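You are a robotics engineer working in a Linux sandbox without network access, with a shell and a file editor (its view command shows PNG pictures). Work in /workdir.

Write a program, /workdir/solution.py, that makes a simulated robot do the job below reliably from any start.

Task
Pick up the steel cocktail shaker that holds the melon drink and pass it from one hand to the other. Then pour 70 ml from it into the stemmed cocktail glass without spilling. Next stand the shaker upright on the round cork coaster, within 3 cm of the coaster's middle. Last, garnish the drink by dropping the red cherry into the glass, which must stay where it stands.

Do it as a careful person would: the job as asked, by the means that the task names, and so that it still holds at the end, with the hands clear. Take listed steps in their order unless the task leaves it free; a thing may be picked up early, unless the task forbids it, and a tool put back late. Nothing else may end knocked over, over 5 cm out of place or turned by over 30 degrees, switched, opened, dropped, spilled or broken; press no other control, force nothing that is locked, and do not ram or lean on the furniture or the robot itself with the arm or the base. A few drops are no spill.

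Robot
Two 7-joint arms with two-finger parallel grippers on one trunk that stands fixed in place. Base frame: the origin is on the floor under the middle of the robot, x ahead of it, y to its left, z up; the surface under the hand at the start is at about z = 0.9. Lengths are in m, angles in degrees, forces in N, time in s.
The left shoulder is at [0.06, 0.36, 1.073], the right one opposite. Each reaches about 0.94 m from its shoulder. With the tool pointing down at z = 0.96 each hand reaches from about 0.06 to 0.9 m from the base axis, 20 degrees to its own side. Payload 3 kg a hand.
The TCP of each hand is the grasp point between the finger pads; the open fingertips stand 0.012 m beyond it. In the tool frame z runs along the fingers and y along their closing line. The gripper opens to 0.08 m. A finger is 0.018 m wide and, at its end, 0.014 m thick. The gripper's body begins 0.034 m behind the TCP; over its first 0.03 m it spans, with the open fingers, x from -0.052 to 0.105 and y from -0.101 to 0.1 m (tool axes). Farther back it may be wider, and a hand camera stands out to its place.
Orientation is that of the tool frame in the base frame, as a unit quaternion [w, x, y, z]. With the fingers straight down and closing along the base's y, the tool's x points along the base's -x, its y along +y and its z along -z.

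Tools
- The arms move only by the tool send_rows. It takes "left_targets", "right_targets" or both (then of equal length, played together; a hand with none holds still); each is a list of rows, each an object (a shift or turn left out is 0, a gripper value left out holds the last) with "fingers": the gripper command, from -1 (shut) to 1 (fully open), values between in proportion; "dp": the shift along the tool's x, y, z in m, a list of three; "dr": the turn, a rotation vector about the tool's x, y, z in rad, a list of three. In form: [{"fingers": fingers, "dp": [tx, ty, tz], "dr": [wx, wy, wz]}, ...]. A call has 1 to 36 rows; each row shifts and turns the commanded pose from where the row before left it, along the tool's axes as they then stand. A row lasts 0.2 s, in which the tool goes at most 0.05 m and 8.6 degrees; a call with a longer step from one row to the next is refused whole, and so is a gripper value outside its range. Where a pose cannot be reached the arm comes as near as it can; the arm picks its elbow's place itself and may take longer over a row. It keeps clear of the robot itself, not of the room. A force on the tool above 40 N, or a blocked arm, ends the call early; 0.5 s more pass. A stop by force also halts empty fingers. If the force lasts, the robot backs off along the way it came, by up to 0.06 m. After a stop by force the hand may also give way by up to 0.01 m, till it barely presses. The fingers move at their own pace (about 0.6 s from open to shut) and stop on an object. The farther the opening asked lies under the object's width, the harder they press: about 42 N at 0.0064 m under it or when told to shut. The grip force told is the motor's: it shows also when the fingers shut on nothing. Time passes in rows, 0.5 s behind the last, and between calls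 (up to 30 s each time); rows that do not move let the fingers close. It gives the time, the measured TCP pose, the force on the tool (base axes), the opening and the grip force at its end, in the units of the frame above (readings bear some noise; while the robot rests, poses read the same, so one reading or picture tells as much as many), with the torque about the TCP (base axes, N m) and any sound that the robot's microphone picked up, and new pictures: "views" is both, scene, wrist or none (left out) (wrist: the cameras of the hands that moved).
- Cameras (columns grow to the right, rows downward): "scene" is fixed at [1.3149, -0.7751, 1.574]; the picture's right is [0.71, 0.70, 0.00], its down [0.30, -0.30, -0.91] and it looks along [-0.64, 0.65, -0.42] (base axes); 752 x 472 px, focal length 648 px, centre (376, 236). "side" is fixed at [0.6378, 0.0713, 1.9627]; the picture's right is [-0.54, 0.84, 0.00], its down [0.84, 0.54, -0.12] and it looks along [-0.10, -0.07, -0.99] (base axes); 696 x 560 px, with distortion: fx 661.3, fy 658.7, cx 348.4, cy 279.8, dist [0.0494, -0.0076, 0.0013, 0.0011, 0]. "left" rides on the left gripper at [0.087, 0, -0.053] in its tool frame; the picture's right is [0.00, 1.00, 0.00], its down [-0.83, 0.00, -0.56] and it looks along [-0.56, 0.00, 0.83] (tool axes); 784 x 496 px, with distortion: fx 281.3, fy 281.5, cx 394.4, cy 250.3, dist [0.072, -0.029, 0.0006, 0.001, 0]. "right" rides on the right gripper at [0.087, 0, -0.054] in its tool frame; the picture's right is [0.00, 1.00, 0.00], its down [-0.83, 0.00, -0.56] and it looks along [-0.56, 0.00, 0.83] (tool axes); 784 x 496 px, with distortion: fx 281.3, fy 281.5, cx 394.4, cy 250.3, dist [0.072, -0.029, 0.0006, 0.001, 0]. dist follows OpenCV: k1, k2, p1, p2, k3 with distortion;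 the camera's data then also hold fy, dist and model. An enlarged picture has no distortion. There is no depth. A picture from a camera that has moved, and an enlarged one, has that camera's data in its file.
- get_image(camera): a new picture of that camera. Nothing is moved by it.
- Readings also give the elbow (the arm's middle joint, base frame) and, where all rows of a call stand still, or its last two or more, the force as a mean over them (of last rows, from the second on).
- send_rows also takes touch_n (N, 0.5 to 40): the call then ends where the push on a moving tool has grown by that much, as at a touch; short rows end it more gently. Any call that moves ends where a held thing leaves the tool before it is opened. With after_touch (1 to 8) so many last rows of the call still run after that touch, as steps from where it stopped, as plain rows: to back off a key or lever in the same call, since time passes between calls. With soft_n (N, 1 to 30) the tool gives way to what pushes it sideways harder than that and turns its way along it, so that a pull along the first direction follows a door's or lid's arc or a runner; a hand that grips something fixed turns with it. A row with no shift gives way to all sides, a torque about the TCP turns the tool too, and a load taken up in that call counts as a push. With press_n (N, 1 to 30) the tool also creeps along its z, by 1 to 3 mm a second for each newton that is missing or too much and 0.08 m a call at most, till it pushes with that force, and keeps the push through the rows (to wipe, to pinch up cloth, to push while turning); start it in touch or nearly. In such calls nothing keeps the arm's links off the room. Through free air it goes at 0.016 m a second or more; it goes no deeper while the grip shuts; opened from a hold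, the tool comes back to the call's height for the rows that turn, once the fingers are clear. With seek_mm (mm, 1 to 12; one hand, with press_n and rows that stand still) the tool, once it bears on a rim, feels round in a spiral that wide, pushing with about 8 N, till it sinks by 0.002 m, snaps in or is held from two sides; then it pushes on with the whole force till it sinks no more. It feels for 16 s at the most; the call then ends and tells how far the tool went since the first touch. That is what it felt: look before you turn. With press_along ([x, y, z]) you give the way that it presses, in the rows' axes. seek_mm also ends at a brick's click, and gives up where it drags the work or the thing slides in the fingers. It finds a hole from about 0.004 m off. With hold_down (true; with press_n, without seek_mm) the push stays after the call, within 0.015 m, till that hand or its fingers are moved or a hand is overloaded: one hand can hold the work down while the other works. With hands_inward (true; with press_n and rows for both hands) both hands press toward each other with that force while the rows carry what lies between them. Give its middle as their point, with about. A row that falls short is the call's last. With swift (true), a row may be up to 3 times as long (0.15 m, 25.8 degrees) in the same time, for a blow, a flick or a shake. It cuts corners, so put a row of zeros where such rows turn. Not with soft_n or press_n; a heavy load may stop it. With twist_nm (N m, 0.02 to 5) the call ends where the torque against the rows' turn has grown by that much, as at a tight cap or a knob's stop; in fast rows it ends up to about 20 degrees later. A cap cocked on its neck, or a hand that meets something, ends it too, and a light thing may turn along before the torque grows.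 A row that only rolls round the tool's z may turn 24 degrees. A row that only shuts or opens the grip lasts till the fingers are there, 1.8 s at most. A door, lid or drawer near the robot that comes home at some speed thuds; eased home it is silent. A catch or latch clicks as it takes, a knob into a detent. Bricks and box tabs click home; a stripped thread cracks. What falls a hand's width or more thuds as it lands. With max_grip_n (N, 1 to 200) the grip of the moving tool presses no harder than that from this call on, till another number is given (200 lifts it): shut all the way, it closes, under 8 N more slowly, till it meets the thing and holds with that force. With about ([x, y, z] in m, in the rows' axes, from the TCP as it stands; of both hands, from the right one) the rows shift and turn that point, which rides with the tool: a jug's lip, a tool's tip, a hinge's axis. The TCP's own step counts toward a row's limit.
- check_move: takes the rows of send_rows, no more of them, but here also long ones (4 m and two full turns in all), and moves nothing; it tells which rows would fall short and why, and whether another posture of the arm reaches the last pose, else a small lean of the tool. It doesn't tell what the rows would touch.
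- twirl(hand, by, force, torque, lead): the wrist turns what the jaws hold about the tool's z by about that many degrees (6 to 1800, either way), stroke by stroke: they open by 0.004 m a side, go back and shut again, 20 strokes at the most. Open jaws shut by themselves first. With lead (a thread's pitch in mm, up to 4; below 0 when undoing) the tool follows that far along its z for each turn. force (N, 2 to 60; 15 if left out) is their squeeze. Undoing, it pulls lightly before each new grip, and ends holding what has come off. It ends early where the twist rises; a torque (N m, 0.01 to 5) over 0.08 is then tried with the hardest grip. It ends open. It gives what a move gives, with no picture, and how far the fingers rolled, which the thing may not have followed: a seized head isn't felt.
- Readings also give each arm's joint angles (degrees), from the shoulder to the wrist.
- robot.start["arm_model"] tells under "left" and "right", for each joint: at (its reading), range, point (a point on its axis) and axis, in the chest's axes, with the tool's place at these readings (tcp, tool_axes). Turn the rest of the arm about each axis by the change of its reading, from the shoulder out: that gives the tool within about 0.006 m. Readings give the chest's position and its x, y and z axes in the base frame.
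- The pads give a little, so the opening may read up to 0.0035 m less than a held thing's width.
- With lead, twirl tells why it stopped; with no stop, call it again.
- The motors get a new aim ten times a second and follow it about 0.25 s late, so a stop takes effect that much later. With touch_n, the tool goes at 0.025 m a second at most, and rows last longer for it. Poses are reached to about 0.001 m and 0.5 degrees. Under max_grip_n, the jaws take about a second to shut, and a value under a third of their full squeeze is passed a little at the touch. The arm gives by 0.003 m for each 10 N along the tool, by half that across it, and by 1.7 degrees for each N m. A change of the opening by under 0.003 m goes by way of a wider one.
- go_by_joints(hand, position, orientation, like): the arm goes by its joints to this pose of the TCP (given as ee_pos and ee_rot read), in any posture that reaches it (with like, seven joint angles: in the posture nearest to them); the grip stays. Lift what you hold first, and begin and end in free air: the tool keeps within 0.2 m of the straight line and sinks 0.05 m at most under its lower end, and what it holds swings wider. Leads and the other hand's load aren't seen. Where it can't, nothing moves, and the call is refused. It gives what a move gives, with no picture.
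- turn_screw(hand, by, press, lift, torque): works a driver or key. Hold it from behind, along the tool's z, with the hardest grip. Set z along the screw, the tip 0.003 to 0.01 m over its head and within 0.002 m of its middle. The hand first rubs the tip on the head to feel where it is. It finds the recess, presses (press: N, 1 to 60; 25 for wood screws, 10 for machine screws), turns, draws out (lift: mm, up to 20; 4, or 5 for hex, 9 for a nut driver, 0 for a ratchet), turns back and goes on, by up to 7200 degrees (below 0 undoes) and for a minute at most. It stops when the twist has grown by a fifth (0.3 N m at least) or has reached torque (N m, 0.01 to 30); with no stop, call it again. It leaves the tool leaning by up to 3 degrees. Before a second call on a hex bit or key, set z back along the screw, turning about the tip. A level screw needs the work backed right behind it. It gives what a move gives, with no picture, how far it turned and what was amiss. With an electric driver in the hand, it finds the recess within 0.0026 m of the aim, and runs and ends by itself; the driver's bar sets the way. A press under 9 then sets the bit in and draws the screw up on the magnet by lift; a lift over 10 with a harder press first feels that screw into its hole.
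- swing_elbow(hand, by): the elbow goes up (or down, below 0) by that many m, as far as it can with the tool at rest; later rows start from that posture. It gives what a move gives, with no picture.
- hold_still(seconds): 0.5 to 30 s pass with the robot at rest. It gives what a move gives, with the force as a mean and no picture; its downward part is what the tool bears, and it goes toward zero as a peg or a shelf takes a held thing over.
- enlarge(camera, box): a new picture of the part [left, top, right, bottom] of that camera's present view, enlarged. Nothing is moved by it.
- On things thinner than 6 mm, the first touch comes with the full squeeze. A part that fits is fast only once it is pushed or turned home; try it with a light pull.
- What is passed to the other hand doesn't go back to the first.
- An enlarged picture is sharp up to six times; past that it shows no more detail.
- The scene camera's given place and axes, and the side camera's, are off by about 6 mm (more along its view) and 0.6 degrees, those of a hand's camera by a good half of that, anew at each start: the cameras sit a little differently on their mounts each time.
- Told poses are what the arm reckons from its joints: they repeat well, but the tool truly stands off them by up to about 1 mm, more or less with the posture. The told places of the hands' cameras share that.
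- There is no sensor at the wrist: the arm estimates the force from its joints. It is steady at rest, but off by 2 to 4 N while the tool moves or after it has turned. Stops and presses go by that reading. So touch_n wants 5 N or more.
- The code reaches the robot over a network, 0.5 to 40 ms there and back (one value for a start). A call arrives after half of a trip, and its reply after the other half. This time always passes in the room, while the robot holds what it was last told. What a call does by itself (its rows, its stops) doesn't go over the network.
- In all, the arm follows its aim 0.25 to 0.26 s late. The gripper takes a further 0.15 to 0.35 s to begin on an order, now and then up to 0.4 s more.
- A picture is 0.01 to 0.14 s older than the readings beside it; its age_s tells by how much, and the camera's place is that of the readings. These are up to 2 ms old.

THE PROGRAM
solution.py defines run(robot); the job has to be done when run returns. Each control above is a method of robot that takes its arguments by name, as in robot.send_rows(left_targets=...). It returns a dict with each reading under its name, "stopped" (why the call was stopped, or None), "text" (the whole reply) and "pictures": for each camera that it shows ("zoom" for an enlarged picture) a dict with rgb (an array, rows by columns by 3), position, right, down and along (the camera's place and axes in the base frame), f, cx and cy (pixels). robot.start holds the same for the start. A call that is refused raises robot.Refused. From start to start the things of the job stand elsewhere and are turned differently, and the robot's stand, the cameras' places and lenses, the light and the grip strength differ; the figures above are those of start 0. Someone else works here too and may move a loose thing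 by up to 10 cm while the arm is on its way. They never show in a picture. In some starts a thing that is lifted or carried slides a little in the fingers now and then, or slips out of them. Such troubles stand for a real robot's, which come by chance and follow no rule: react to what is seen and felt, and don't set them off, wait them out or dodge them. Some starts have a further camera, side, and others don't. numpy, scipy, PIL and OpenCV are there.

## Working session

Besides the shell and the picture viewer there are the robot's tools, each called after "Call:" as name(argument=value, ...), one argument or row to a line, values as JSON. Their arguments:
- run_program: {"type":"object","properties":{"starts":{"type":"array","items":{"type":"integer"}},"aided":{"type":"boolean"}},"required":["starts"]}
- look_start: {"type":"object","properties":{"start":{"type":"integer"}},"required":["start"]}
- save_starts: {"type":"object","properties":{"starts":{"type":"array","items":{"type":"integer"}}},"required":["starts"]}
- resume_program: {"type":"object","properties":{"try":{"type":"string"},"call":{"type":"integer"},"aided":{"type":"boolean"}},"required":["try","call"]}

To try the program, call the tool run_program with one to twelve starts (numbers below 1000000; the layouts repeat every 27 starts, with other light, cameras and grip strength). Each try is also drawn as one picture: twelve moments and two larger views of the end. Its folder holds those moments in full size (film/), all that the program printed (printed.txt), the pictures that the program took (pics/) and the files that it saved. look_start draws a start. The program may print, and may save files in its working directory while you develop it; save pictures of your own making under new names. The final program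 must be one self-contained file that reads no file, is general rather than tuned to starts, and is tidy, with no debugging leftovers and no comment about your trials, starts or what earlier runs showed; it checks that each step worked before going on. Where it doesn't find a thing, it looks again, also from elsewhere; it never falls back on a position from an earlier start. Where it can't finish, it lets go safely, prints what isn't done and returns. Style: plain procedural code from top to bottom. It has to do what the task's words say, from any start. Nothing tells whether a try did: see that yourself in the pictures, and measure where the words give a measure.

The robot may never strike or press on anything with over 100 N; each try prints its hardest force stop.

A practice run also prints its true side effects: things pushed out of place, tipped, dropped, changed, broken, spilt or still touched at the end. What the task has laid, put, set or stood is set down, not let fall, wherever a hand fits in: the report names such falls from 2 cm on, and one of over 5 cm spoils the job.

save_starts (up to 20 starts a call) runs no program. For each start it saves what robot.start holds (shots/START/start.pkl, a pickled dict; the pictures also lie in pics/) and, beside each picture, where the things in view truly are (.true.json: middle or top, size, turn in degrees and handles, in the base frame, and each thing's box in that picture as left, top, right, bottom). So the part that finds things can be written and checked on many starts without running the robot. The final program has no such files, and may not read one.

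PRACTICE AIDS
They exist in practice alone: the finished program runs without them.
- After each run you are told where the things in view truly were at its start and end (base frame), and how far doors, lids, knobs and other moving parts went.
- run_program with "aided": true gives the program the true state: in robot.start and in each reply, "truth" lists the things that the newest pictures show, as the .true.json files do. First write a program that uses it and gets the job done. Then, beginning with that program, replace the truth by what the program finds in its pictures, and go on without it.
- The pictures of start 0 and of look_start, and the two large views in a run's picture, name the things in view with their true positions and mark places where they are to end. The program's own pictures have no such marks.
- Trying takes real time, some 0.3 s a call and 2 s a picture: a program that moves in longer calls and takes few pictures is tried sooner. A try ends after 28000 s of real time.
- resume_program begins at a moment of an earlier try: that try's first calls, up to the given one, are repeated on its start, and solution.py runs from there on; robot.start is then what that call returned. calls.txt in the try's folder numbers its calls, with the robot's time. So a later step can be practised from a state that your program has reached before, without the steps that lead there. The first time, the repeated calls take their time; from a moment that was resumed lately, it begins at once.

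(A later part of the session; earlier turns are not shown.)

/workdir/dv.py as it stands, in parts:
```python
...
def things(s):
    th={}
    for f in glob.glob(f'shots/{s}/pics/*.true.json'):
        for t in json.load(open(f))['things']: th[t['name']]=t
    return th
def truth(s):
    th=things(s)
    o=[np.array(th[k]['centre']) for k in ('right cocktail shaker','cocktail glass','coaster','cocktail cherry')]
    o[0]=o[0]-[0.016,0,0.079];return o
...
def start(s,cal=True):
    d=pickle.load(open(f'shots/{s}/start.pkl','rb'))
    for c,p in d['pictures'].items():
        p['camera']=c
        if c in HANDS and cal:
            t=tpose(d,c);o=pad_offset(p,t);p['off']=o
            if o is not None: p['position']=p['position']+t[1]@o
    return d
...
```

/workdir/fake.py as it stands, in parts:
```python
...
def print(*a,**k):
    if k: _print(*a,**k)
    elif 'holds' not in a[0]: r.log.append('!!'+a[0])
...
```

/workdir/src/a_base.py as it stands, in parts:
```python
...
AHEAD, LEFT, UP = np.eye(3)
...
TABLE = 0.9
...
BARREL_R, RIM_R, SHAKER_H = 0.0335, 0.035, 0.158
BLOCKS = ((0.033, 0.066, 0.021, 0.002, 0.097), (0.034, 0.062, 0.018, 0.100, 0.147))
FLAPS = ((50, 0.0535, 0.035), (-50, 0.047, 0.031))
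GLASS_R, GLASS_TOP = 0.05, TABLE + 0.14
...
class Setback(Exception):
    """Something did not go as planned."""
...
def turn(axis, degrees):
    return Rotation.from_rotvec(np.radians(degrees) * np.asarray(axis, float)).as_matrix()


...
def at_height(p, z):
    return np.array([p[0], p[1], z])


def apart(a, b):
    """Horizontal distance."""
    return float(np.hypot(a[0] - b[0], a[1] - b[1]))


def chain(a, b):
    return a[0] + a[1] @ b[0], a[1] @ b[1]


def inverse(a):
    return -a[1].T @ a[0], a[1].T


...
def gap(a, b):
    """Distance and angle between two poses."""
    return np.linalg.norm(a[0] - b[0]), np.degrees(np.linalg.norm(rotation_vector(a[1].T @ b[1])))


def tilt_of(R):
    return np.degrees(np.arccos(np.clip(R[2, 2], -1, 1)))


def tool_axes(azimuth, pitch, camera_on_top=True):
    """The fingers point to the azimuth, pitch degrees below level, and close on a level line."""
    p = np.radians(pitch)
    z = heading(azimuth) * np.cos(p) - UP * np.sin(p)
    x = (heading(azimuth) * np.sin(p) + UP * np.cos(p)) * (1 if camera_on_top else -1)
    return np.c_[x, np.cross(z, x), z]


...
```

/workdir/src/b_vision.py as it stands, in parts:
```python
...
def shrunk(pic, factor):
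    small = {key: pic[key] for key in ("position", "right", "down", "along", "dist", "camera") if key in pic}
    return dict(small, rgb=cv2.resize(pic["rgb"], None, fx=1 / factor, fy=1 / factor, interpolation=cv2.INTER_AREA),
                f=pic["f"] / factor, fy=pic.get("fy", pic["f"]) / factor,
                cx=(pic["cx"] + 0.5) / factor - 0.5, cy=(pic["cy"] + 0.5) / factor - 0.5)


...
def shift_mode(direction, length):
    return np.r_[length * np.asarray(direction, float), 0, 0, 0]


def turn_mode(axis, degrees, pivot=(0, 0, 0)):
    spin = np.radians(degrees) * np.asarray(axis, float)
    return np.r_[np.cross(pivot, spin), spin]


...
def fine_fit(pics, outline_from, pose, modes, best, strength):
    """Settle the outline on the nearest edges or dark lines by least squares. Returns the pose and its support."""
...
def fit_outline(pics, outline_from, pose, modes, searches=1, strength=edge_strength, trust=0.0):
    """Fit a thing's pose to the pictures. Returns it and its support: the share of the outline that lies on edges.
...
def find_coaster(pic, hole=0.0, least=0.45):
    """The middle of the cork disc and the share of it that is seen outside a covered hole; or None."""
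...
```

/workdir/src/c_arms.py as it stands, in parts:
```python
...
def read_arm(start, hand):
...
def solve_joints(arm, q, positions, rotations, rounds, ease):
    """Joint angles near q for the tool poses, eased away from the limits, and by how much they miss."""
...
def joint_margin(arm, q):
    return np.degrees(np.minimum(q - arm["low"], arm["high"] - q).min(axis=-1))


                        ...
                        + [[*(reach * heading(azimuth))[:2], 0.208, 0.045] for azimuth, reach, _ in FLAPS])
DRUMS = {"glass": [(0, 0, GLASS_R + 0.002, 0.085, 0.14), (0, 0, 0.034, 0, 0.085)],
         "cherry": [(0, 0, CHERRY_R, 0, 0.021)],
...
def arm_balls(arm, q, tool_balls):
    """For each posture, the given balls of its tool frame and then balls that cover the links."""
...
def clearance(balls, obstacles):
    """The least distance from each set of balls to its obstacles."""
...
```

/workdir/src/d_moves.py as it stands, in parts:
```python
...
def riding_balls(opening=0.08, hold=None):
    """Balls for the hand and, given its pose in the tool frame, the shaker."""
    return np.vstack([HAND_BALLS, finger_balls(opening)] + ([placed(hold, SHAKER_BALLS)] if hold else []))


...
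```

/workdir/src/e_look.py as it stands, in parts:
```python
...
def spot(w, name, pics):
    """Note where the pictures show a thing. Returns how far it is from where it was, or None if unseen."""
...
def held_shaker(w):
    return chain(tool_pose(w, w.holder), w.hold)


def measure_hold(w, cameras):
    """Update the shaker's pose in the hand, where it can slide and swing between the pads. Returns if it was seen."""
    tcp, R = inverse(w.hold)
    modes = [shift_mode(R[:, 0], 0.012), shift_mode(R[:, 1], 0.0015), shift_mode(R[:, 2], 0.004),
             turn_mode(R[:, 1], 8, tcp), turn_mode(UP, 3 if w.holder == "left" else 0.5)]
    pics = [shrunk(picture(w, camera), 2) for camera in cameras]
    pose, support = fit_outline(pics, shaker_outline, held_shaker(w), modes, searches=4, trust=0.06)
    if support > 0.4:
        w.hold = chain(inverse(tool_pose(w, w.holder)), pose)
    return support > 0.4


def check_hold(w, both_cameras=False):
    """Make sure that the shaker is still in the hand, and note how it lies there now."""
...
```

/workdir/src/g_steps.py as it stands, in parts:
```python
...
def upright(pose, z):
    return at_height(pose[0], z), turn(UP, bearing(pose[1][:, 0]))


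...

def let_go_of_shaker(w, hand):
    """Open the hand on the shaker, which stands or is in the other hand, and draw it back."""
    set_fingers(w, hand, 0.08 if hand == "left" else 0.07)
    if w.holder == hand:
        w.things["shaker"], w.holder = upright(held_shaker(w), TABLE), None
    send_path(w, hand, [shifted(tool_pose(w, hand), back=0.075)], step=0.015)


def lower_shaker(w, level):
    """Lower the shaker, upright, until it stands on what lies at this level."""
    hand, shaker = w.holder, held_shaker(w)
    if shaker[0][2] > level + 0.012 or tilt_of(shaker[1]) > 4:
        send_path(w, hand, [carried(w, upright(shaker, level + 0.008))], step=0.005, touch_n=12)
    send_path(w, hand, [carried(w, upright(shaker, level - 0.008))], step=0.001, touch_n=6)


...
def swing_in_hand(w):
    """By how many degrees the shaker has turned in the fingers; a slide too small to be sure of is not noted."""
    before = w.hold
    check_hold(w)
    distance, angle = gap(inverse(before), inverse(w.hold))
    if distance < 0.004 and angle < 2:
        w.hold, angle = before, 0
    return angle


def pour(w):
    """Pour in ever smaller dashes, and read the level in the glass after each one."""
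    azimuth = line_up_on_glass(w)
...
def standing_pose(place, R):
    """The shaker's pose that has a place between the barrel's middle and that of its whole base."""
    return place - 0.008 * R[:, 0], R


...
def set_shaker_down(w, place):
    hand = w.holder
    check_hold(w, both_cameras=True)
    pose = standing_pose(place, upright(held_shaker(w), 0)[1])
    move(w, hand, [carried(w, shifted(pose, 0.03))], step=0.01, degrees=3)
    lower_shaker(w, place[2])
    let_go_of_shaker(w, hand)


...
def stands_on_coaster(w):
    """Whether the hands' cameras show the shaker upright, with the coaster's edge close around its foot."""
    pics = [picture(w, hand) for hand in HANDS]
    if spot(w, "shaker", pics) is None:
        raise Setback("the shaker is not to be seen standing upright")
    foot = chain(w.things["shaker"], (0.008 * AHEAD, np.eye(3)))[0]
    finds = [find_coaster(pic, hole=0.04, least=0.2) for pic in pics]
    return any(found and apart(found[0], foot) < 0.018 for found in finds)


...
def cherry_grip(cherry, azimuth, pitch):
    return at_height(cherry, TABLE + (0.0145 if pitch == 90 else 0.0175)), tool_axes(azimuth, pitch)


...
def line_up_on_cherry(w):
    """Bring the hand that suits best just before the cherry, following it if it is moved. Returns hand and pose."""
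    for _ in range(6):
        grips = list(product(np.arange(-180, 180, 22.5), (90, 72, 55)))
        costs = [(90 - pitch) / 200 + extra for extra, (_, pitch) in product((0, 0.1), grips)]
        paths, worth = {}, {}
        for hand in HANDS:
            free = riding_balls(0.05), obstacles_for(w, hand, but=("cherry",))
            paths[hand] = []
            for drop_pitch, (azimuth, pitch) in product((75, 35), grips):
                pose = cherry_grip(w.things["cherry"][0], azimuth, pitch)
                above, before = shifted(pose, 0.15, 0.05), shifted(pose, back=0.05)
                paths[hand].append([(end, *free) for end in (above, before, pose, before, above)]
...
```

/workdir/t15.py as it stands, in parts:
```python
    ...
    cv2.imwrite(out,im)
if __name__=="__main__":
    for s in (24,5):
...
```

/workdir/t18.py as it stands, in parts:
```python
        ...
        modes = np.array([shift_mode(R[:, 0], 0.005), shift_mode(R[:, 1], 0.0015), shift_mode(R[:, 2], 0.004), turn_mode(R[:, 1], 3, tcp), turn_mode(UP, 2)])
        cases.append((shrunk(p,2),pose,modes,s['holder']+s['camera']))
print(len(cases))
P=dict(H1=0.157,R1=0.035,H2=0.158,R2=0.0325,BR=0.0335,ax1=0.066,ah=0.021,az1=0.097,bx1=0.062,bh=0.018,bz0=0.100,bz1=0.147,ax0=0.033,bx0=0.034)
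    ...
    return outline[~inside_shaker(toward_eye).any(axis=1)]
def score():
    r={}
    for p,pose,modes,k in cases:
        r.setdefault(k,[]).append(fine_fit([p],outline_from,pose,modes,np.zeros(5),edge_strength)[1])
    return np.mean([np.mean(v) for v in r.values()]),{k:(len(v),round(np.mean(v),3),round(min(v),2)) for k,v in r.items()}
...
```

```bash
cd /workdir; python3 - <<'E'
s=open('t18.py').read()
s=s[:s.index("def score():")].replace("s['holder']+s['camera']))","s['holder']+s['camera'],s['truth'].get('right cocktail shaker')))")+'''
def ev():
    r={}
    for p,pose,modes,k,t in cases:
        modes=modes*np.array([2.4,1,1,2.6,1])[:,None]
        f,sup=fine_fit([p],outline_from,pose,modes,np.zeros(5),edge_strength)
        e=f[1].T@(f[0]+f[1]@[0.016,0,0.079]-t['centre'])*1000
        r.setdefault(k,[]).append([*e,tilt_of(f[1])-t.get('tilt',0),sup])
    for k,v in r.items(): print(k,len(v),np.median(v,axis=0).round(2),np.percentile(np.abs(v),90,axis=0).round(2))
ev()
P.update(bx1=0.058,bz1=0.145,bh=0.0175,az1=0.099,ah=0.02);ev()
P.update(bx1=0.059,bz1=0.146,bh=0.0175,az1=0.098,ah=0.0205);ev()
'''
open('t18c.py','w').write(s)
E
python3 t18c.py
```

```text
93
leftleft 20 [-0.55 -0.17  0.38 -0.18  0.71] [1.36 2.49 1.75 1.2  0.75]
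leftright 5 [-1.01  0.74  0.34  0.08  0.6 ] [1.97 2.05 1.28 0.54 0.63]
rightright 52 [-2.21  0.19 -0.55 -0.51  0.61] [3.6  0.8  1.36 1.36 0.67]
rightleft 16 [ 0.07  0.45 -2.06  0.03  0.6 ] [2.51 0.69 3.08 0.71 0.65]
leftleft 20 [-0.35 -0.33  0.68 -0.11  0.73] [1.31 2.47 1.84 0.9  0.77]
leftright 5 [0.11 0.49 0.77 0.14 0.61] [1.25 1.91 1.71 0.74 0.63]
rightright 52 [-0.26  0.32 -0.28 -0.36  0.66] [2.07 0.88 1.52 0.85 0.7 ]
rightleft 16 [ 0.64  0.22 -2.19 -0.21  0.61] [2.11 0.69 3.25 0.84 0.67]
leftleft 20 [-0.43 -0.31  0.59 -0.14  0.73] [1.16 2.47 1.77 0.96 0.77]
leftright 5 [-0.62  0.68  0.6   0.24  0.61] [1.45 2.   1.49 0.52 0.63]
rightright 52 [-0.94  0.37 -0.37 -0.49  0.68] [2.8  0.96 1.23 1.22 0.7 ]
rightleft 16 [ 0.43  0.31 -2.07  0.08  0.6 ] [2.29 0.65 3.07 0.68 0.67]
```

```bash
cd /workdir; python3 - <<'E'
def rep(f,a,b):
    s=open(f).read(); assert s.count(a)==1,(f,a,s.count(a)); open(f,'w').write(s.replace(a,b))
rep('src/a_base.py',"BLOCKS = ((0.033, 0.066, 0.021, 0.002, 0.097), (0.034, 0.062, 0.018, 0.100, 0.147))","BLOCKS = ((0.033, 0.066, 0.02, 0.002, 0.099), (0.034, 0.058, 0.0175, 0.100, 0.145))")
rep('src/e_look.py',"trust=0.06","trust=0.1")
rep('src/c_arms.py','[(0, 0, GLASS_R + 0.002, 0.085, 0.14), (0, 0, 0.034, 0, 0.085)]','[(0, 0, GLASS_R + 0.002, 0.11, 0.14), (0, 0, 0.043, 0.1, 0.11), (0, 0, 0.034, 0, 0.1)]')
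rep('src/g_steps.py','''    before = w.hold
    check_hold(w)
    distance, angle = gap(inverse(before), inverse(w.hold))
    if distance < 0.004 and angle < 2:
        w.hold, angle = before, 0
    return angle
''','''    before = w.hold
    for both_cameras in (False, True):
        w.hold = before
        check_hold(w, both_cameras)
        distance, angle = gap(inverse(before), inverse(w.hold))
        if distance < 0.004 and angle < 2:
            w.hold = before
            return 0
    return angle
''')
rep('src/g_steps.py','''    lower_shaker(w, place[2])
    let_go_of_shaker(w, hand)
''','''    lower_shaker(w, place[2])
    let_go_of_shaker(w, hand, place[2])
''')
rep('src/g_steps.py','def let_go_of_shaker(w, hand):','def let_go_of_shaker(w, hand, level=TABLE):')
rep('src/g_steps.py','upright(held_shaker(w), TABLE), None','upright(held_shaker(w), level), None')
rep('src/g_steps.py','''    if spot(w, "shaker", pics) is None:
        raise Setback("the shaker is not to be seen standing upright")
    foot = chain(w.things["shaker"], (0.008 * AHEAD, np.eye(3)))[0]
    finds = [find_coaster(pic, hole=0.04, least=0.2) for pic in pics]
    return any(found and apart(found[0], foot) < 0.018 for found in finds)
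''','''    modes = [shift_mode(AHEAD, 0.005), shift_mode(LEFT, 0.005), turn_mode(UP, 5)]
    pose, support = fit_outline([shrunk(pic, 2) for pic in pics], shaker_outline, w.things["shaker"], modes, 2, trust=0.1)
    if support < 0.3:
        return False
    w.things["shaker"] = pose
    foot = chain(pose, (0.008 * AHEAD, np.eye(3)))[0]
    finds = [find_coaster(pic, hole=0.04, least=0.2) for pic in pics]
    return any(found and apart(found[0], foot) < 0.018 for found in finds)
''')
rep('src/g_steps.py','(90, 72, 55)))\n        costs = [(90 - pitch) / 200','(90, 72, 55, 110)))\n        costs = [abs(90 - pitch) / 200')
E
cat fake.py
```

```text
exec(open('dv.py').read())
import traceback
class Fake:
    class Refused(Exception): pass
    def __init__(s,n):
        s.start=pickle.load(open(f'shots/{n}/start.pkl','rb'));s.A={h:read_arm(s.start,h) for h in HANDS}
        s.q={h:np.radians([s.start[h+'_joint angles']]) for h in HANDS};s.w={h:0.08 for h in HANDS};s.log=[];s.t=0;s.dropped=False
    def reply(s):
        r={'stopped':None,'clock':s.t}
        for h in HANDS:
            p,R=arm_frames(s.A[h],s.q[h])[:2]
            r[h+'_ee_pos']=p[0];r[h+'_ee_rot']=np.roll(Rotation.from_matrix(R[0]).as_quat(),1);r[h+'_joint angles']=np.degrees(s.q[h][0]);r[h+'_grip_width']=s.w[h]
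        return r
    def send_rows(s,**k):
        for h in HANDS:
            p,R=[a[0] for a in arm_frames(s.A[h],s.q[h])[:2]]
            for row in k.get(h+'_targets',[]):
                s.t+=0.2
                if 'fingers' in row:
                    o=(row['fingers']+1)*0.04;s.w[h]=o if o>0.001 else (0.021 if 'max_grip_n' in k else 0.067 if h=='left' else 0.036)
                else:
                    p=p+R@row['dp'];R=R@Rotation.from_rotvec(row['dr']).as_matrix()
                    q=s.q[h].copy();q[0,2]*=0.993
                    s.q[h],_=solve_joints(s.A[h],q,p[None],R[None],3,0)
        s.t+=0.5;r=s.reply()
        if 'touch_n' in k: r['stopped']='touch'
        return r
    def go_by_joints(s,hand,position,orientation,like):
        R=Rotation.from_quat(np.roll(orientation,-1)).as_matrix();q=np.radians([like]);q[0,2]*=0.85
        s.q[hand],_=solve_joints(s.A[hand],q,np.array([position]),R[None],10,0);s.log.append('GJ'+hand[0]);return s.reply()
    def hold_still(s,seconds): return s.reply()
def picture(w,c): return None
def measure_hold(w,p): return True
def spot(w,n,p): return None if n=='cherry' and w.robot.dropped else 0.0
def box_around(*a): return 0
def drink_in_glass(w,b): return float(np.clip((w.tilt-76)*11,0,70))
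def stands_on_coaster(w): return True
_dc=drop_cherry
def drop_cherry(w,h):
    r=_dc(w,h);w.robot.dropped=True;return r
_init=Setback.__init__
def _i(s,*a): r.log.append('<'+a[0]+'>');_init(s,*a)
Setback.__init__=_i
_print=print
def print(*a,**k):
    if k: _print(*a,**k)
    elif 'holds' not in a[0]: r.log.append('!!'+a[0])
_best=best_of
def best_of(g,c):
    k=_best(g,c);LAST[0]=(g[k] if k is not None else 0,k);return k
LAST=[0]
_choose=choose
def choose(w,hand,paths,costs,purpose):
    k=_choose(w,hand,paths,costs,purpose)
    if purpose!='stand clear' or LAST[0][0]<0.5: w.robot.log.append(f'{purpose[4:9]}:{LAST[0][0]:.2f}@{bearing(paths[k][1 if len(paths[k])>1 else 0][0][1][:,2]):.0f}')
    return k
_approach=approach
def approach(w,hand,paths,costs,purpose):
    k=_approach(w,hand,paths,costs,purpose);g=rehearse(w.arms[hand],[posture(w,hand)],[paths[k]])[0];R=paths[k][0][0][1]
    w.robot.log.append(f'{hand[0]}{purpose[4:9] if purpose[0]!="a" else "view"}:{g:.2f}@{bearing(R[:,0]+R[:,2]):.0f}/{-np.degrees(np.arcsin(R[2,2])):.0f}');return k
def survey(w):
    w.things={'shaker':(at_height(T[0],TABLE),np.eye(3)),'glass':(at_height(T[1],GLASS_TOP),np.eye(3)),'coaster':(at_height(T[2],COASTER_TOP),np.eye(3)),'cherry':(T[3],np.eye(3))}
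jit=float(sys.argv[1]);rng=np.random.default_rng(int(sys.argv[2]))
for n in [int(a) for a in sys.argv[3:]] or range(27):
    T=truth(n);r=Fake(n);t=time.time();tag=''
    while jit:
        k=rng.integers(4);p=T[k]+heading(rng.uniform(0,360))*jit*rng.uniform(0.5,1)
        if p[0]>0.49 and all(apart(p,T[j])>(0.085 if 3 in (j,k) else 0.13) for j in range(4) if j!=k): tag=f'{k}{(p-T[k])[:2].round(2)}';T[k]=p;break
    try: run(r)
    except Setback as e: r.log.append('FAIL '+str(e))
    print(n,tag,*r.log,f'{r.t:.0f}s cpu{time.time()-t:.0f}',flush=True)
```

```bash
cd /workdir; export OMP_NUM_THREADS=1 OPENBLAS_NUM_THREADS=1; (python3 fake.py 0 0 $(seq 0 13) > tmp/a.txt 2>&1 &  python3 fake.py 0 0 $(seq 14 26) > tmp/b.txt 2>&1; wait); cat tmp/a.txt tmp/b.txt | cut -c1-330
```

```text
0  rwaiti:1.00@100/4 lshake:0.90@-30/3 right:1.00@-105 glass:1.00@75 lview:1.00@-55/1 the s:1.00@40 lview:1.00@-75/11 lcherr:1.00@-90/72 lglass:1.00@-90/55 142s cpu3
1  rwaiti:1.00@100/4 lshake:0.98@20/3 right:0.98@-25 glass:0.90@75 lview:1.00@-10/1 the s:0.89@70 lview:1.00@-30/-4 lcherr:0.73@0/55 lglass:1.00@-0/55 143s cpu6
2  rwaiti:1.00@100/4 lshake:1.00@-20/3 right:1.00@-95 glass:0.94@75 lview:1.00@-55/1 the s:1.00@30 lview:1.00@-60/11 lcherr:1.00@-90/90 lglass:0.00@-90/35 144s cpu3
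3  rwaiti:1.00@100/4 lshake:0.33@-38/3 right:1.00@-113 glass:0.90@85 lview:0.97@-45/1 the s:1.00@20 lview:0.96@-60/11 lcherr:0.99@-158/90 lglass:1.00@-158/75 147s cpu4
4  rwaiti:1.00@100/4 lshake:1.00@10/3 right:1.00@-20 glass:1.00@75 lview:1.00@-10/8 the s:0.91@70 lview:1.00@-15/11 GJl lcherr:0.20@-23/55 lglass:1.00@-23/55 144s cpu7
5  rwaiti:1.00@100/4 lshake:0.92@-30/3 right:1.00@-105 glass:1.00@75 lview:1.00@-55/1 the s:0.95@40 lview:1.00@-60/-4 lcherr:1.00@-180/90 lglass:1.00@180/75 144s cpu3
6  rwaiti:1.00@100/4 lshake:1.00@-30/3 right:1.00@-105 glass:1.00@75 lview:1.00@-55/1 the s:1.00@40 lview:1.00@-75/11 lcherr:1.00@-90/55 lglass:1.00@-90/35 141s cpu3
7  rwaiti:1.00@100/4 lshake:1.00@-30/3 right:1.00@-105 glass:0.91@75 lview:1.00@-55/1 the s:1.00@40 lview:1.00@-60/11 lcherr:1.00@-112/55 lglass:1.00@-113/75 141s cpu3
8  rwaiti:1.00@100/4 lshake:1.00@20/3 right:1.00@-25 glass:0.90@75 lview:1.00@-25/1 the s:1.00@20 lview:1.00@-30/-4 lcherr:1.00@0/72 lglass:1.00@0/75 142s cpu3
9  rwaiti:1.00@100/4 lshake:1.00@-30/3 right:1.00@-105 glass:0.97@75 lview:1.00@-55/1 the s:1.00@30 lview:1.00@-60/11 lcherr:1.00@-90/72 lglass:1.00@-90/35 143s cpu3
10  rwaiti:1.00@100/4 lshake:1.00@-38/3 right:1.00@-113 glass:0.91@75 lview:1.00@-55/1 the s:1.00@40 lview:1.00@-60/-4 lcherr:1.00@-135/90 lglass:1.00@-135/75 142s cpu3
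11  rwaiti:1.00@100/4 lshake:0.97@-30/3 right:0.97@-105 glass:0.90@85 lview:1.00@-60/1 the s:1.00@40 lview:1.00@-105/11 lcherr:1.00@135/90 lglass:1.00@135/75 143s cpu2
12  rwaiti:1.00@100/4 lshake:1.00@10/3 right:1.00@-20 glass:0.90@75 lview:0.90@-25/8 the s:1.00@40 lview:1.00@-30/-4 lcherr:1.00@0/90 lglass:1.00@0/75 147s cpu3
13  rwaiti:1.00@100/4 lshake:0.97@-30/3 right:0.97@-105 glass:1.00@75 lview:1.00@-55/1 the s:1.00@60 lview:1.00@-75/11 lcherr:1.00@-90/90 lglass:1.00@-90/75 142s cpu3
14  rwaiti:1.00@100/4 lshake:1.00@-20/3 right:1.00@-95 glass:1.00@75 lview:1.00@-55/1 the s:1.00@50 lview:1.00@-75/-4 GJl lcherr:0.02@45/55 lglass:1.00@45/75 146s cpu7
15  rwaiti:1.00@100/4 lshake:1.00@-30/3 right:1.00@-105 glass:1.00@75 lview:1.00@-55/1 the s:1.00@60 lview:1.00@-75/-4 lcherr:1.00@112/90 lglass:1.00@113/75 145s cpu3
16  rwaiti:1.00@100/4 lshake:0.58@30/3 right:1.00@-15 glass:1.00@75 lview:1.00@-10/1 the s:1.00@40 lview:1.00@-30/11 GJl lcherr:1.00@-135/90 lglass:1.00@-135/75 140s cpu7
17  rwaiti:1.00@100/4 lshake:1.00@-20/3 right:1.00@-95 glass:1.00@75 lview:1.00@-55/1 the s:0.95@40 lview:1.00@-105/11 GJl lcherr:1.00@0/90 lglass:1.00@0/35 146s cpu6
18  rwaiti:1.00@100/4 lshake:0.97@-20/3 right:0.97@-95 glass:1.00@75 lview:1.00@-55/1 the s:1.00@50 lview:1.00@-45/-4 lcherr:0.97@158/90 lglass:1.00@158/75 145s cpu3
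19  rwaiti:1.00@100/4 lshake:1.00@-20/3 right:1.00@-95 glass:1.00@75 lview:1.00@-55/1 the s:1.00@30 lview:1.00@-60/11 lcherr:1.00@-112/90 lglass:1.00@-113/35 144s cpu3
20  rwaiti:1.00@100/4 lshake:1.00@10/3 right:1.00@-20 glass:0.95@75 lview:1.00@-10/1 the s:1.00@30 lview:0.75@-30/-4 lcherr:1.00@22/90 lglass:1.00@23/35 144s cpu3
21  rwaiti:1.00@100/4 lshake:1.00@-20/3 right:1.00@-95 glass:1.00@75 lview:1.00@-55/1 the s:1.00@50 lview:1.00@-75/-4 lcherr:1.00@-90/72 lglass:1.00@-90/55 143s cpu3
22  rwaiti:1.00@100/4 lshake:0.66@30/3 right:1.00@-15 glass:0.90@75 lview:1.00@-10/1 the s:0.99@30 lview:1.00@-30/-4 rcherr:0.39@112/90 rglass:0.93@113/75 141s cpu5
23  rwaiti:1.00@100/4 GJl lshake:0.11@-38/3 right:1.00@-113 glass:0.90@75 lview:1.00@-55/1 the s:1.00@20 lview:1.00@-60/-4 rcherr:0.81@135/70 rglass:1.00@135/75 141s cpu4
24  rwaiti:1.00@100/4 lshake:1.00@-30/3 right:1.00@-105 glass:1.00@65 lview:1.00@-65/1 the s:0.91@50 lview:1.00@-105/11 <the left hand has no clear way to the cherry> <the left hand has no clear way to the cherry> <the left hand has no clear way to the cherry> !!Not done: the garnish; the left hand has no clear way to the cherry
25  rwaiti:1.00@100/4 lshake:0.88@-30/3 right:1.00@-105 glass:1.00@75 lview:1.00@-55/1 the s:1.00@50 lview:1.00@-75/-4 lcherr:1.00@112/90 lglass:1.00@113/75 144s cpu3
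26  rwaiti:1.00@100/4 lshake:0.90@-30/3 right:1.00@-105 glass:0.90@85 lview:1.00@-60/1 the s:1.00@40 lview:0.96@-45/11 GJl lcherr:0.34@90/70 lglass:1.00@90/75 144s cpu6
```

```bash
cd /workdir; cat > t19.py <<'E'
from dv import *
def explore(arm,poses,riding,obs,seeds=24):
    rng=np.random.default_rng(0);out=[]
    P=np.repeat([p[0] for p in poses],seeds,0);R=np.repeat([p[1] for p in poses],seeds,0)
    q=np.radians(rng.uniform([-60, -50, -90, 30, -150, 0, -190], [60, 80, 90, 160, 150, 160, 100], (len(P), 7)))
    q,miss=solve_joints(arm,q,P,R,40,0.05)
    B=arm_balls(arm,q,np.tile(riding,(len(q),1,1)))
    n=len(riding)
    parts=np.array([(miss<0.001)*9,(joint_margin(arm,q)-2)/13,((B[...,2]-B[...,3])[:,n:].min(1)-TABLE-0.015)/0.045,clearance(B[:,:n],obs[None])/0.03,clearance(B[:,n:],obs[None])/0.03])
    g=parts.min(0).reshape(-1,seeds);k=g.argmax(1)+np.arange(len(poses))*seeds
    return g.max(1),parts.T[k],np.degrees(q[k])
def obstacles(T,az):
    w=SimpleNamespace(things={'glass':(at_height(T[1],GLASS_TOP),np.eye(3)),'shaker':standing_pose(at_height(T[2],COASTER_TOP),turn(UP,az+180))})
    return np.array([[*(pose[0] + pose[1] @ [x, y, 0])[:2], radius, TABLE + bottom, TABLE + top, 0] for name,pose in w.things.items() for x, y, radius, bottom, top in DRUMS[name]])
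if __name__=="__main__":
  for n,az in ((24,50),(14,50),(4,70),(2,30),(22,30),(26,40),(23,20),(1,70)):
    T=truth(n);d=start(n,False);obs=obstacles(T,az)
    print(n,'glass',T[1][:2],'coaster',T[2][:2],'cherry',T[3][:2])
    for h in HANDS:
        arm=read_arm(d,h)
        gr=list(product(np.arange(-180,180,15),(110,90,72,55,40)))
        g,parts,q=explore(arm,[cherry_grip(T[3],*x) for x in gr],riding_balls(0.045),obs)
        for k in np.argsort(-g)[:3]:
            if g[k]>0: print('  grip',h,np.array(gr[k]),round(g[k],2),parts[k][1:].round(1),q[k].round())
        gr=list(product(np.arange(-180,180,15),(90,75,55,35,15)))
        g,parts,q=explore(arm,[(at_height(T[1],GLASS_TOP)+(0.01 + 0.035 * np.cos(np.radians(p))) * UP,tool_axes(a,p)) for a,p in gr],HAND_BALLS,obs)
        for k in np.argsort(-g)[:3]:
            if g[k]>0: print('  drop',h,np.array(gr[k]),round(g[k],2),parts[k][1:].round(1),q[k].round())
E
python3 t19.py
```

```text
24 glass [ 0.84  -0.083] coaster [ 0.644 -0.033] cherry [0.807 0.158]
  grip left [-180  110] 1.07 [2.8 1.1 3.2 3.8] [-25.  60.  59.  82. -70.  54.  49.]
  grip left [-180   90] 1.07 [3.4 1.1 3.1 2.1] [20. 53. -8. 61.  7. 67. 12.]
  grip left [-165   90] 1.07 [3.4 1.1 3.1 2.4] [  7.  53.  14.  61. -12.  67.  35.]
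  drop left [-75  35] 0.82 [0.8 1.1 1.  1.6] [ 35.  69. -43.  31.  92.  64. 106.]
  drop left [-75  15] 0.43 [2.7 1.1 0.4 1.7] [21. 57.  4. 49. 81. 49. 82.]
  drop left [-60  35] 0.21 [0.6 1.1 0.8 0.2] [ 39.  55. -24.  52.  72.  42. 110.]
  grip right [15 40] 0.13 [0.2 0.1 1.8 0.3] [-116.  -95.   97.   44.   82.   32. -172.]
  grip right [30 40] 0.02 [0.4 0.2 0.1 0. ] [  58.   80.  -50.   47.   71.   21. -202.]
  drop right [75 55] 1.07 [1.3 1.1 1.2 1.6] [ 44.  73. -86.  52. 109.  92. 100.]
  drop right [90 35] 1.02 [2.2 1.1 1.  3.3] [ 7. 56.  4. 43. 53. 76. 88.]
  drop right [75 35] 1.02 [2.  1.1 1.  2.1] [-137.  -58.  119.   65.  105.   81.   86.]
14 glass [0.778 0.171] coaster [ 0.606 -0.111] cherry [0.698 0.208]
  grip left [-165  110] 0.44 [3.2 1.1 0.4 3.6] [-45.  51.  69. 111. -78.  54.  76.]
  grip left [120 110] 0.44 [4.6 1.1 0.4 3.5] [ 18.  25.  -7. 112.  33.  34. -73.]
  grip left [-180  110] 0.43 [2.6 1.1 0.4 3.4] [-100.  -63.  104.  112.   79.   50.  -29.]
  drop left [-180   90] 1.06 [2.5 1.1 1.4 4.8] [-130.  -57.  112.   62.   51.   88.   -5.]
  drop left [-165   90] 1.06 [3.9 1.1 1.4 5.3] [ 41.  46. -44.  64.  31.  81.  17.]
  drop left [-135   90] 1.06 [3.8 1.1 1.4 5.3] [ -2.  41.  26.  65. -17.  78.  67.]
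  grip right [-165  110] 0.44 [2.1 1.1 0.4 3.5] [ 61.  70. -42.  46.  34.  56.  20.]
  grip right [-180  110] 0.43 [1.1 1.1 0.4 1. ] [ 29.  83.  71.  27. -87.  76.  57.]
  grip right [45 40] 0.18 [2.1 0.2 0.2 1.4] [  36.   55.    7.   79.  -10.   -4. -178.]
  drop right [30 55] 1.06 [2.4 1.1 1.4 1.9] [  44.   58.  -15.   43.   10.   46. -175.]
  drop right [15 55] 1.06 [1.7 1.1 1.4 1.7] [  41.   64.   -9.   30.   -8.   54. -153.]
  drop right [15 35] 1.02 [3.6 1.1 1.  1.7] [  38.   50.   -2.   61.  -45.   23. -123.]
4 glass [0.841 0.056] coaster [ 0.684 -0.051] cherry [0.728 0.086]
  grip left [-60  40] 1.07 [1.9 1.1 1.1 3.9] [-124.  -41.  137.  104.  104.   48.   68.]
  grip left [-45  40] 1.07 [3.7 1.1 1.1 3.1] [ 48.  36. -28. 104. 109.  27.  69.]
  grip left [-75  40] 1.07 [3.8 1.1 1.1 4.4] [ -0.  36.  20. 101.  63.  35.  68.]
  drop left [ 0 55] 1.07 [3.4 1.1 1.4 1.9] [  -9.   53.   55.   67.  -69.   54. -128.]
  drop left [-30  75] 1.07 [1.6 1.1 1.6 1.9] [  14.   61.   20.   31.  -16.   75. -186.]
  drop left [-15  55] 1.07 [4.  1.1 1.4 1.8] [   3.   42.   27.   73.  -33.   36. -155.]
  grip right [-45  40] 1.07 [2.5 1.1 1.1 3.3] [ 34.  64.  20.  50. -70.  81. -70.]
  grip right [-30  40] 1.04 [2.6 1.1 1.  2.2] [ 14.  63.  49.  68. -98.  78. -71.]
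  grip right [135 110] 0.97 [1.2 1.1 1.  1.9] [ 65.  82. -78.  46.  57.  79.  68.]
  drop right [-30  15] 0.43 [1.8 1.1 0.4 1.6] [ 39.  67.  -4.  32. -74.  66. -87.]
2 glass [0.84  0.114] coaster [ 0.853 -0.189] cherry [0.763 0.317]
  grip left [-180  110] 1.07 [3.1 1.1 2.8 3.5] [-122.  -55.  116.  102.   69.   45.  -35.]
  grip left [-180   90] 1.07 [4.6 1.1 2.4 4. ] [ 13.  37. -12.  88.   8.  55.  -1.]
  grip left [-180   72] 1.07 [3.4 1.1 2.1 3. ] [ 14.  52. -19.  61.  15.  87.  -3.]
  drop left [-30  75] 1.07 [1.6 1.1 1.6 5.2] [   3.   50.   27.   53.  -19.   66. -186.]
  drop left [-30  55] 1.07 [2.2 1.1 1.4 4.8] [ -16.   44.   44.   80.  -32.   34. -178.]
  drop left [-15  55] 1.07 [3.5 1.1 1.4 4.8] [  -2.   37.   26.   81.  -29.   32. -161.]
  drop right [ 0 35] 1.02 [2.  1.1 1.  4.4] [-123.  -72.  121.   43.   25.   35. -143.]
  drop right [45 35] 1.02 [1.6 1.1 1.  2.2] [   1.   76.   72.   50.  -71.   31. -176.]
  drop right [30 35] 1.02 [2.6 1.1 1.  2.9] [  10.   63.   42.   52.  -63.   24. -150.]
22 glass [ 0.712 -0.073] coaster [ 0.723 -0.223] cherry [ 0.595 -0.009]
  grip left [-180  110] 1.07 [1.2 1.1 1.8 5.4] [-74. -81.  94. 111.  84.  63.  -5.]
  grip left [-180   90] 1.07 [5.2 1.1 1.1 4.3] [ 41.  28.  -7. 104.   5.  49.  32.]
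  grip left [-165  110] 1.07 [4.5 1.1 1.4 5.5] [ 84.  35. -49. 114.  17.  31.  44.]
  drop left [-105   55] 1.07 [2.3 1.1 1.4 5.3] [ 60.  68. -82.  59. 101. 101.  82.]
  drop left [-120   55] 1.07 [1.8 1.1 1.4 5.4] [-139.  -68.  115.   32.   92.  105.   80.]
  drop left [-45  75] 1.07 [1.7 1.1 1.1 4.7] [  17.   39.   24.   71.  -14.   58. -185.]
  grip right [-180  110] 1.07 [1.3 1.1 1.8 5.6] [-74. -80.  94. 113.  85.  63.  -7.]
  grip right [-180   90] 1.07 [5.  1.1 1.1 3.1] [ 41.  26.  -8. 106.   5.  48.  30.]
  grip right [-165  110] 1.07 [4.  1.1 1.4 5.1] [ 81.  31. -46. 120.  34.  23.  -2.]
  drop right [-150   75] 1.07 [2.7 1.1 1.4 2.8] [ 35.  51. -25.  43.  16. 103. -12.]
  drop right [-30  55] 1.07 [5.4 1.1 1.1 2.9] [ -7.  27.  44.  95. -59.  60. -90.]
  drop right [-45  75] 1.07 [5.3 1.1 1.1 2.6] [  35.   28.  -10.   84.  -11.   64. -105.]
26 glass [ 0.667 -0.035] coaster [ 0.673 -0.191] cherry [0.619 0.069]
  grip left [120 110] 1.06 [3.9 1.1 1.2 4. ] [ 27.  20.  -0. 121.  27.  24. -56.]
  grip left [ 75 110] 1.06 [1.8 1.1 1.1 5. ] [-43.  74.  83. 107. -62.  64. -48.]
  grip left [150 110] 1.06 [3.8 1.1 1.2 5.1] [ -3.  23.  29. 123. -26.  18.  16.]
  drop left [-165   75] 1.06 [2.9 1.1 1.3 3.2] [ 56.  60. -64.  47.  59. 107.  31.]
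  drop left [-150   75] 1.06 [3.9 1.1 1.6 4.1] [25. 41.  8. 59.  8. 87. 60.]
  drop left [-150   90] 1.06 [4.3 1.1 1.4 3.2] [38. 34. -8. 73.  4. 73. 61.]
  grip right [120 110] 1.06 [2.5 1.1 1.2 3.3] [-95. -60. 118.  83.  33.  66.  84.]
  grip right [135 110] 1.06 [1.5 1.1 1.2 3.7] [ 94.  77. -81.  86.  60.  71.  58.]
  grip right [ 75 110] 1.06 [1.1 1.1 1.1 1.6] [   7.   73.   73.   60.  -71.  104. -192.]
  drop right [-165   75] 1.06 [3.1 1.1 1.3 3. ] [ 60.  57. -69.  58.  50. 107.  -7.]
  drop right [-150   75] 1.06 [4.  1.1 1.6 2.9] [ 41.  41. -21.  60.  12.  96.  -7.]
  drop right [-150   90] 1.06 [5.4 1.1 1.4 1.7] [34. 26. -8. 85.  4. 69. -4.]
23 glass [ 0.748 -0.143] coaster [ 0.74  -0.351] cherry [ 0.651 -0.046]
  grip left [-180  110] 1.07 [1.2 1.1 1.4 5. ] [-85. -81.  96.  95.  81.  63.   1.]
  grip left [-120   40] 1.07 [2.6 1.1 1.3 5.4] [-16.  63.  58.  83.   1.  58.  83.]
  grip left [-105   40] 1.07 [2.9 1.1 1.8 4.7] [-112.  -59.  118.   90.  101.   90.   58.]
  drop left [-30  55] 1.07 [3.3 1.1 1.4 4.9] [   6.   54.   52.   65.  -59.   47. -148.]
  drop left [-15  55] 1.07 [4.  1.1 1.4 4.8] [  52.   46.  -21.   66.    1.   39. -155.]
  drop left [-60  55] 1.07 [1.7 1.1 1.4 4.8] [  -3.   71.   79.   61.  -66.   55. -185.]
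  grip right [-180  110] 1.07 [1.6 1.1 1.4 5.4] [-84. -77.  97. 107.  83.  60. -11.]
  grip right [-105   55] 1.07 [1.9 1.1 1.4 4.6] [ 70.  72. -69.  64.  33.  96. -62.]
  grip right [-105   40] 1.07 [1.7 1.1 1.8 5. ] [-128.  -73.  139.   37.    2.  113.  -51.]
  drop right [-180   90] 1.07 [3.1 1.1 1.4 3.7] [-121.  -56.  108.   71.   52.   86.   -5.]
  drop right [-180   75] 1.07 [1.9 1.1 1.6 3.3] [ 21.  56. -15.  33.  16. 107.  14.]
  drop right [-165   90] 1.07 [4.3 1.1 1.4 3.4] [ 48.  41. -45.  73.  29.  77. -11.]
1 glass [ 0.763 -0.106] coaster [ 0.582 -0.23 ] cherry [ 0.648 -0.047]
  grip left [-180  110] 1.07 [1.2 1.1 1.4 1.3] [-85. -81.  96.  96.  81.  64.   1.]
  grip left [-165  110] 1.07 [1.9 1.1 1.3 4.4] [-16.  72.  80.  92. -93.  80.  92.]
  grip left [-15  40] 1.07 [3.9 1.1 1.5 5.5] [  10.   34.   26.  105. -111.   24.  -68.]
  drop left [-30  55] 1.07 [3.5 1.1 1.4 4.5] [   3.   51.   49.   69.  -54.   43. -151.]
  drop left [-15  55] 1.07 [4.  1.1 1.4 3.6] [  16.   45.   30.   68.  -46.   44. -137.]
  drop left [-60  55] 1.07 [1.6 1.1 1.4 4.8] [  -8.   72.   81.   64.  -65.   55. -187.]
  grip right [-180  110] 1.07 [1.6 1.1 1.4 3.4] [-84. -77.  97. 108.  83.  60. -11.]
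  grip right [-165  110] 1.07 [4.5 1.1 1.3 2.3] [ 76.  36. -48. 113.  44.  28. -14.]
  grip right [-15  40] 1.07 [4.4 1.1 1.5 2.1] [ 16.  26.  17. 114. -93.  40. -58.]
  drop right [-180   90] 1.07 [2.8 1.1 1.4 3. ] [-126.  -60.  109.   60.   55.   90.   -0.]
  drop right [-165   90] 1.07 [3.8 1.1 1.4 2.9] [ 45.  48. -44.  61.  32.  82.  -8.]
  drop right [-135   90] 1.07 [3.8 1.1 1.4 2. ] [ -6.  48.  45.  61. -32.  82. -12.]
```

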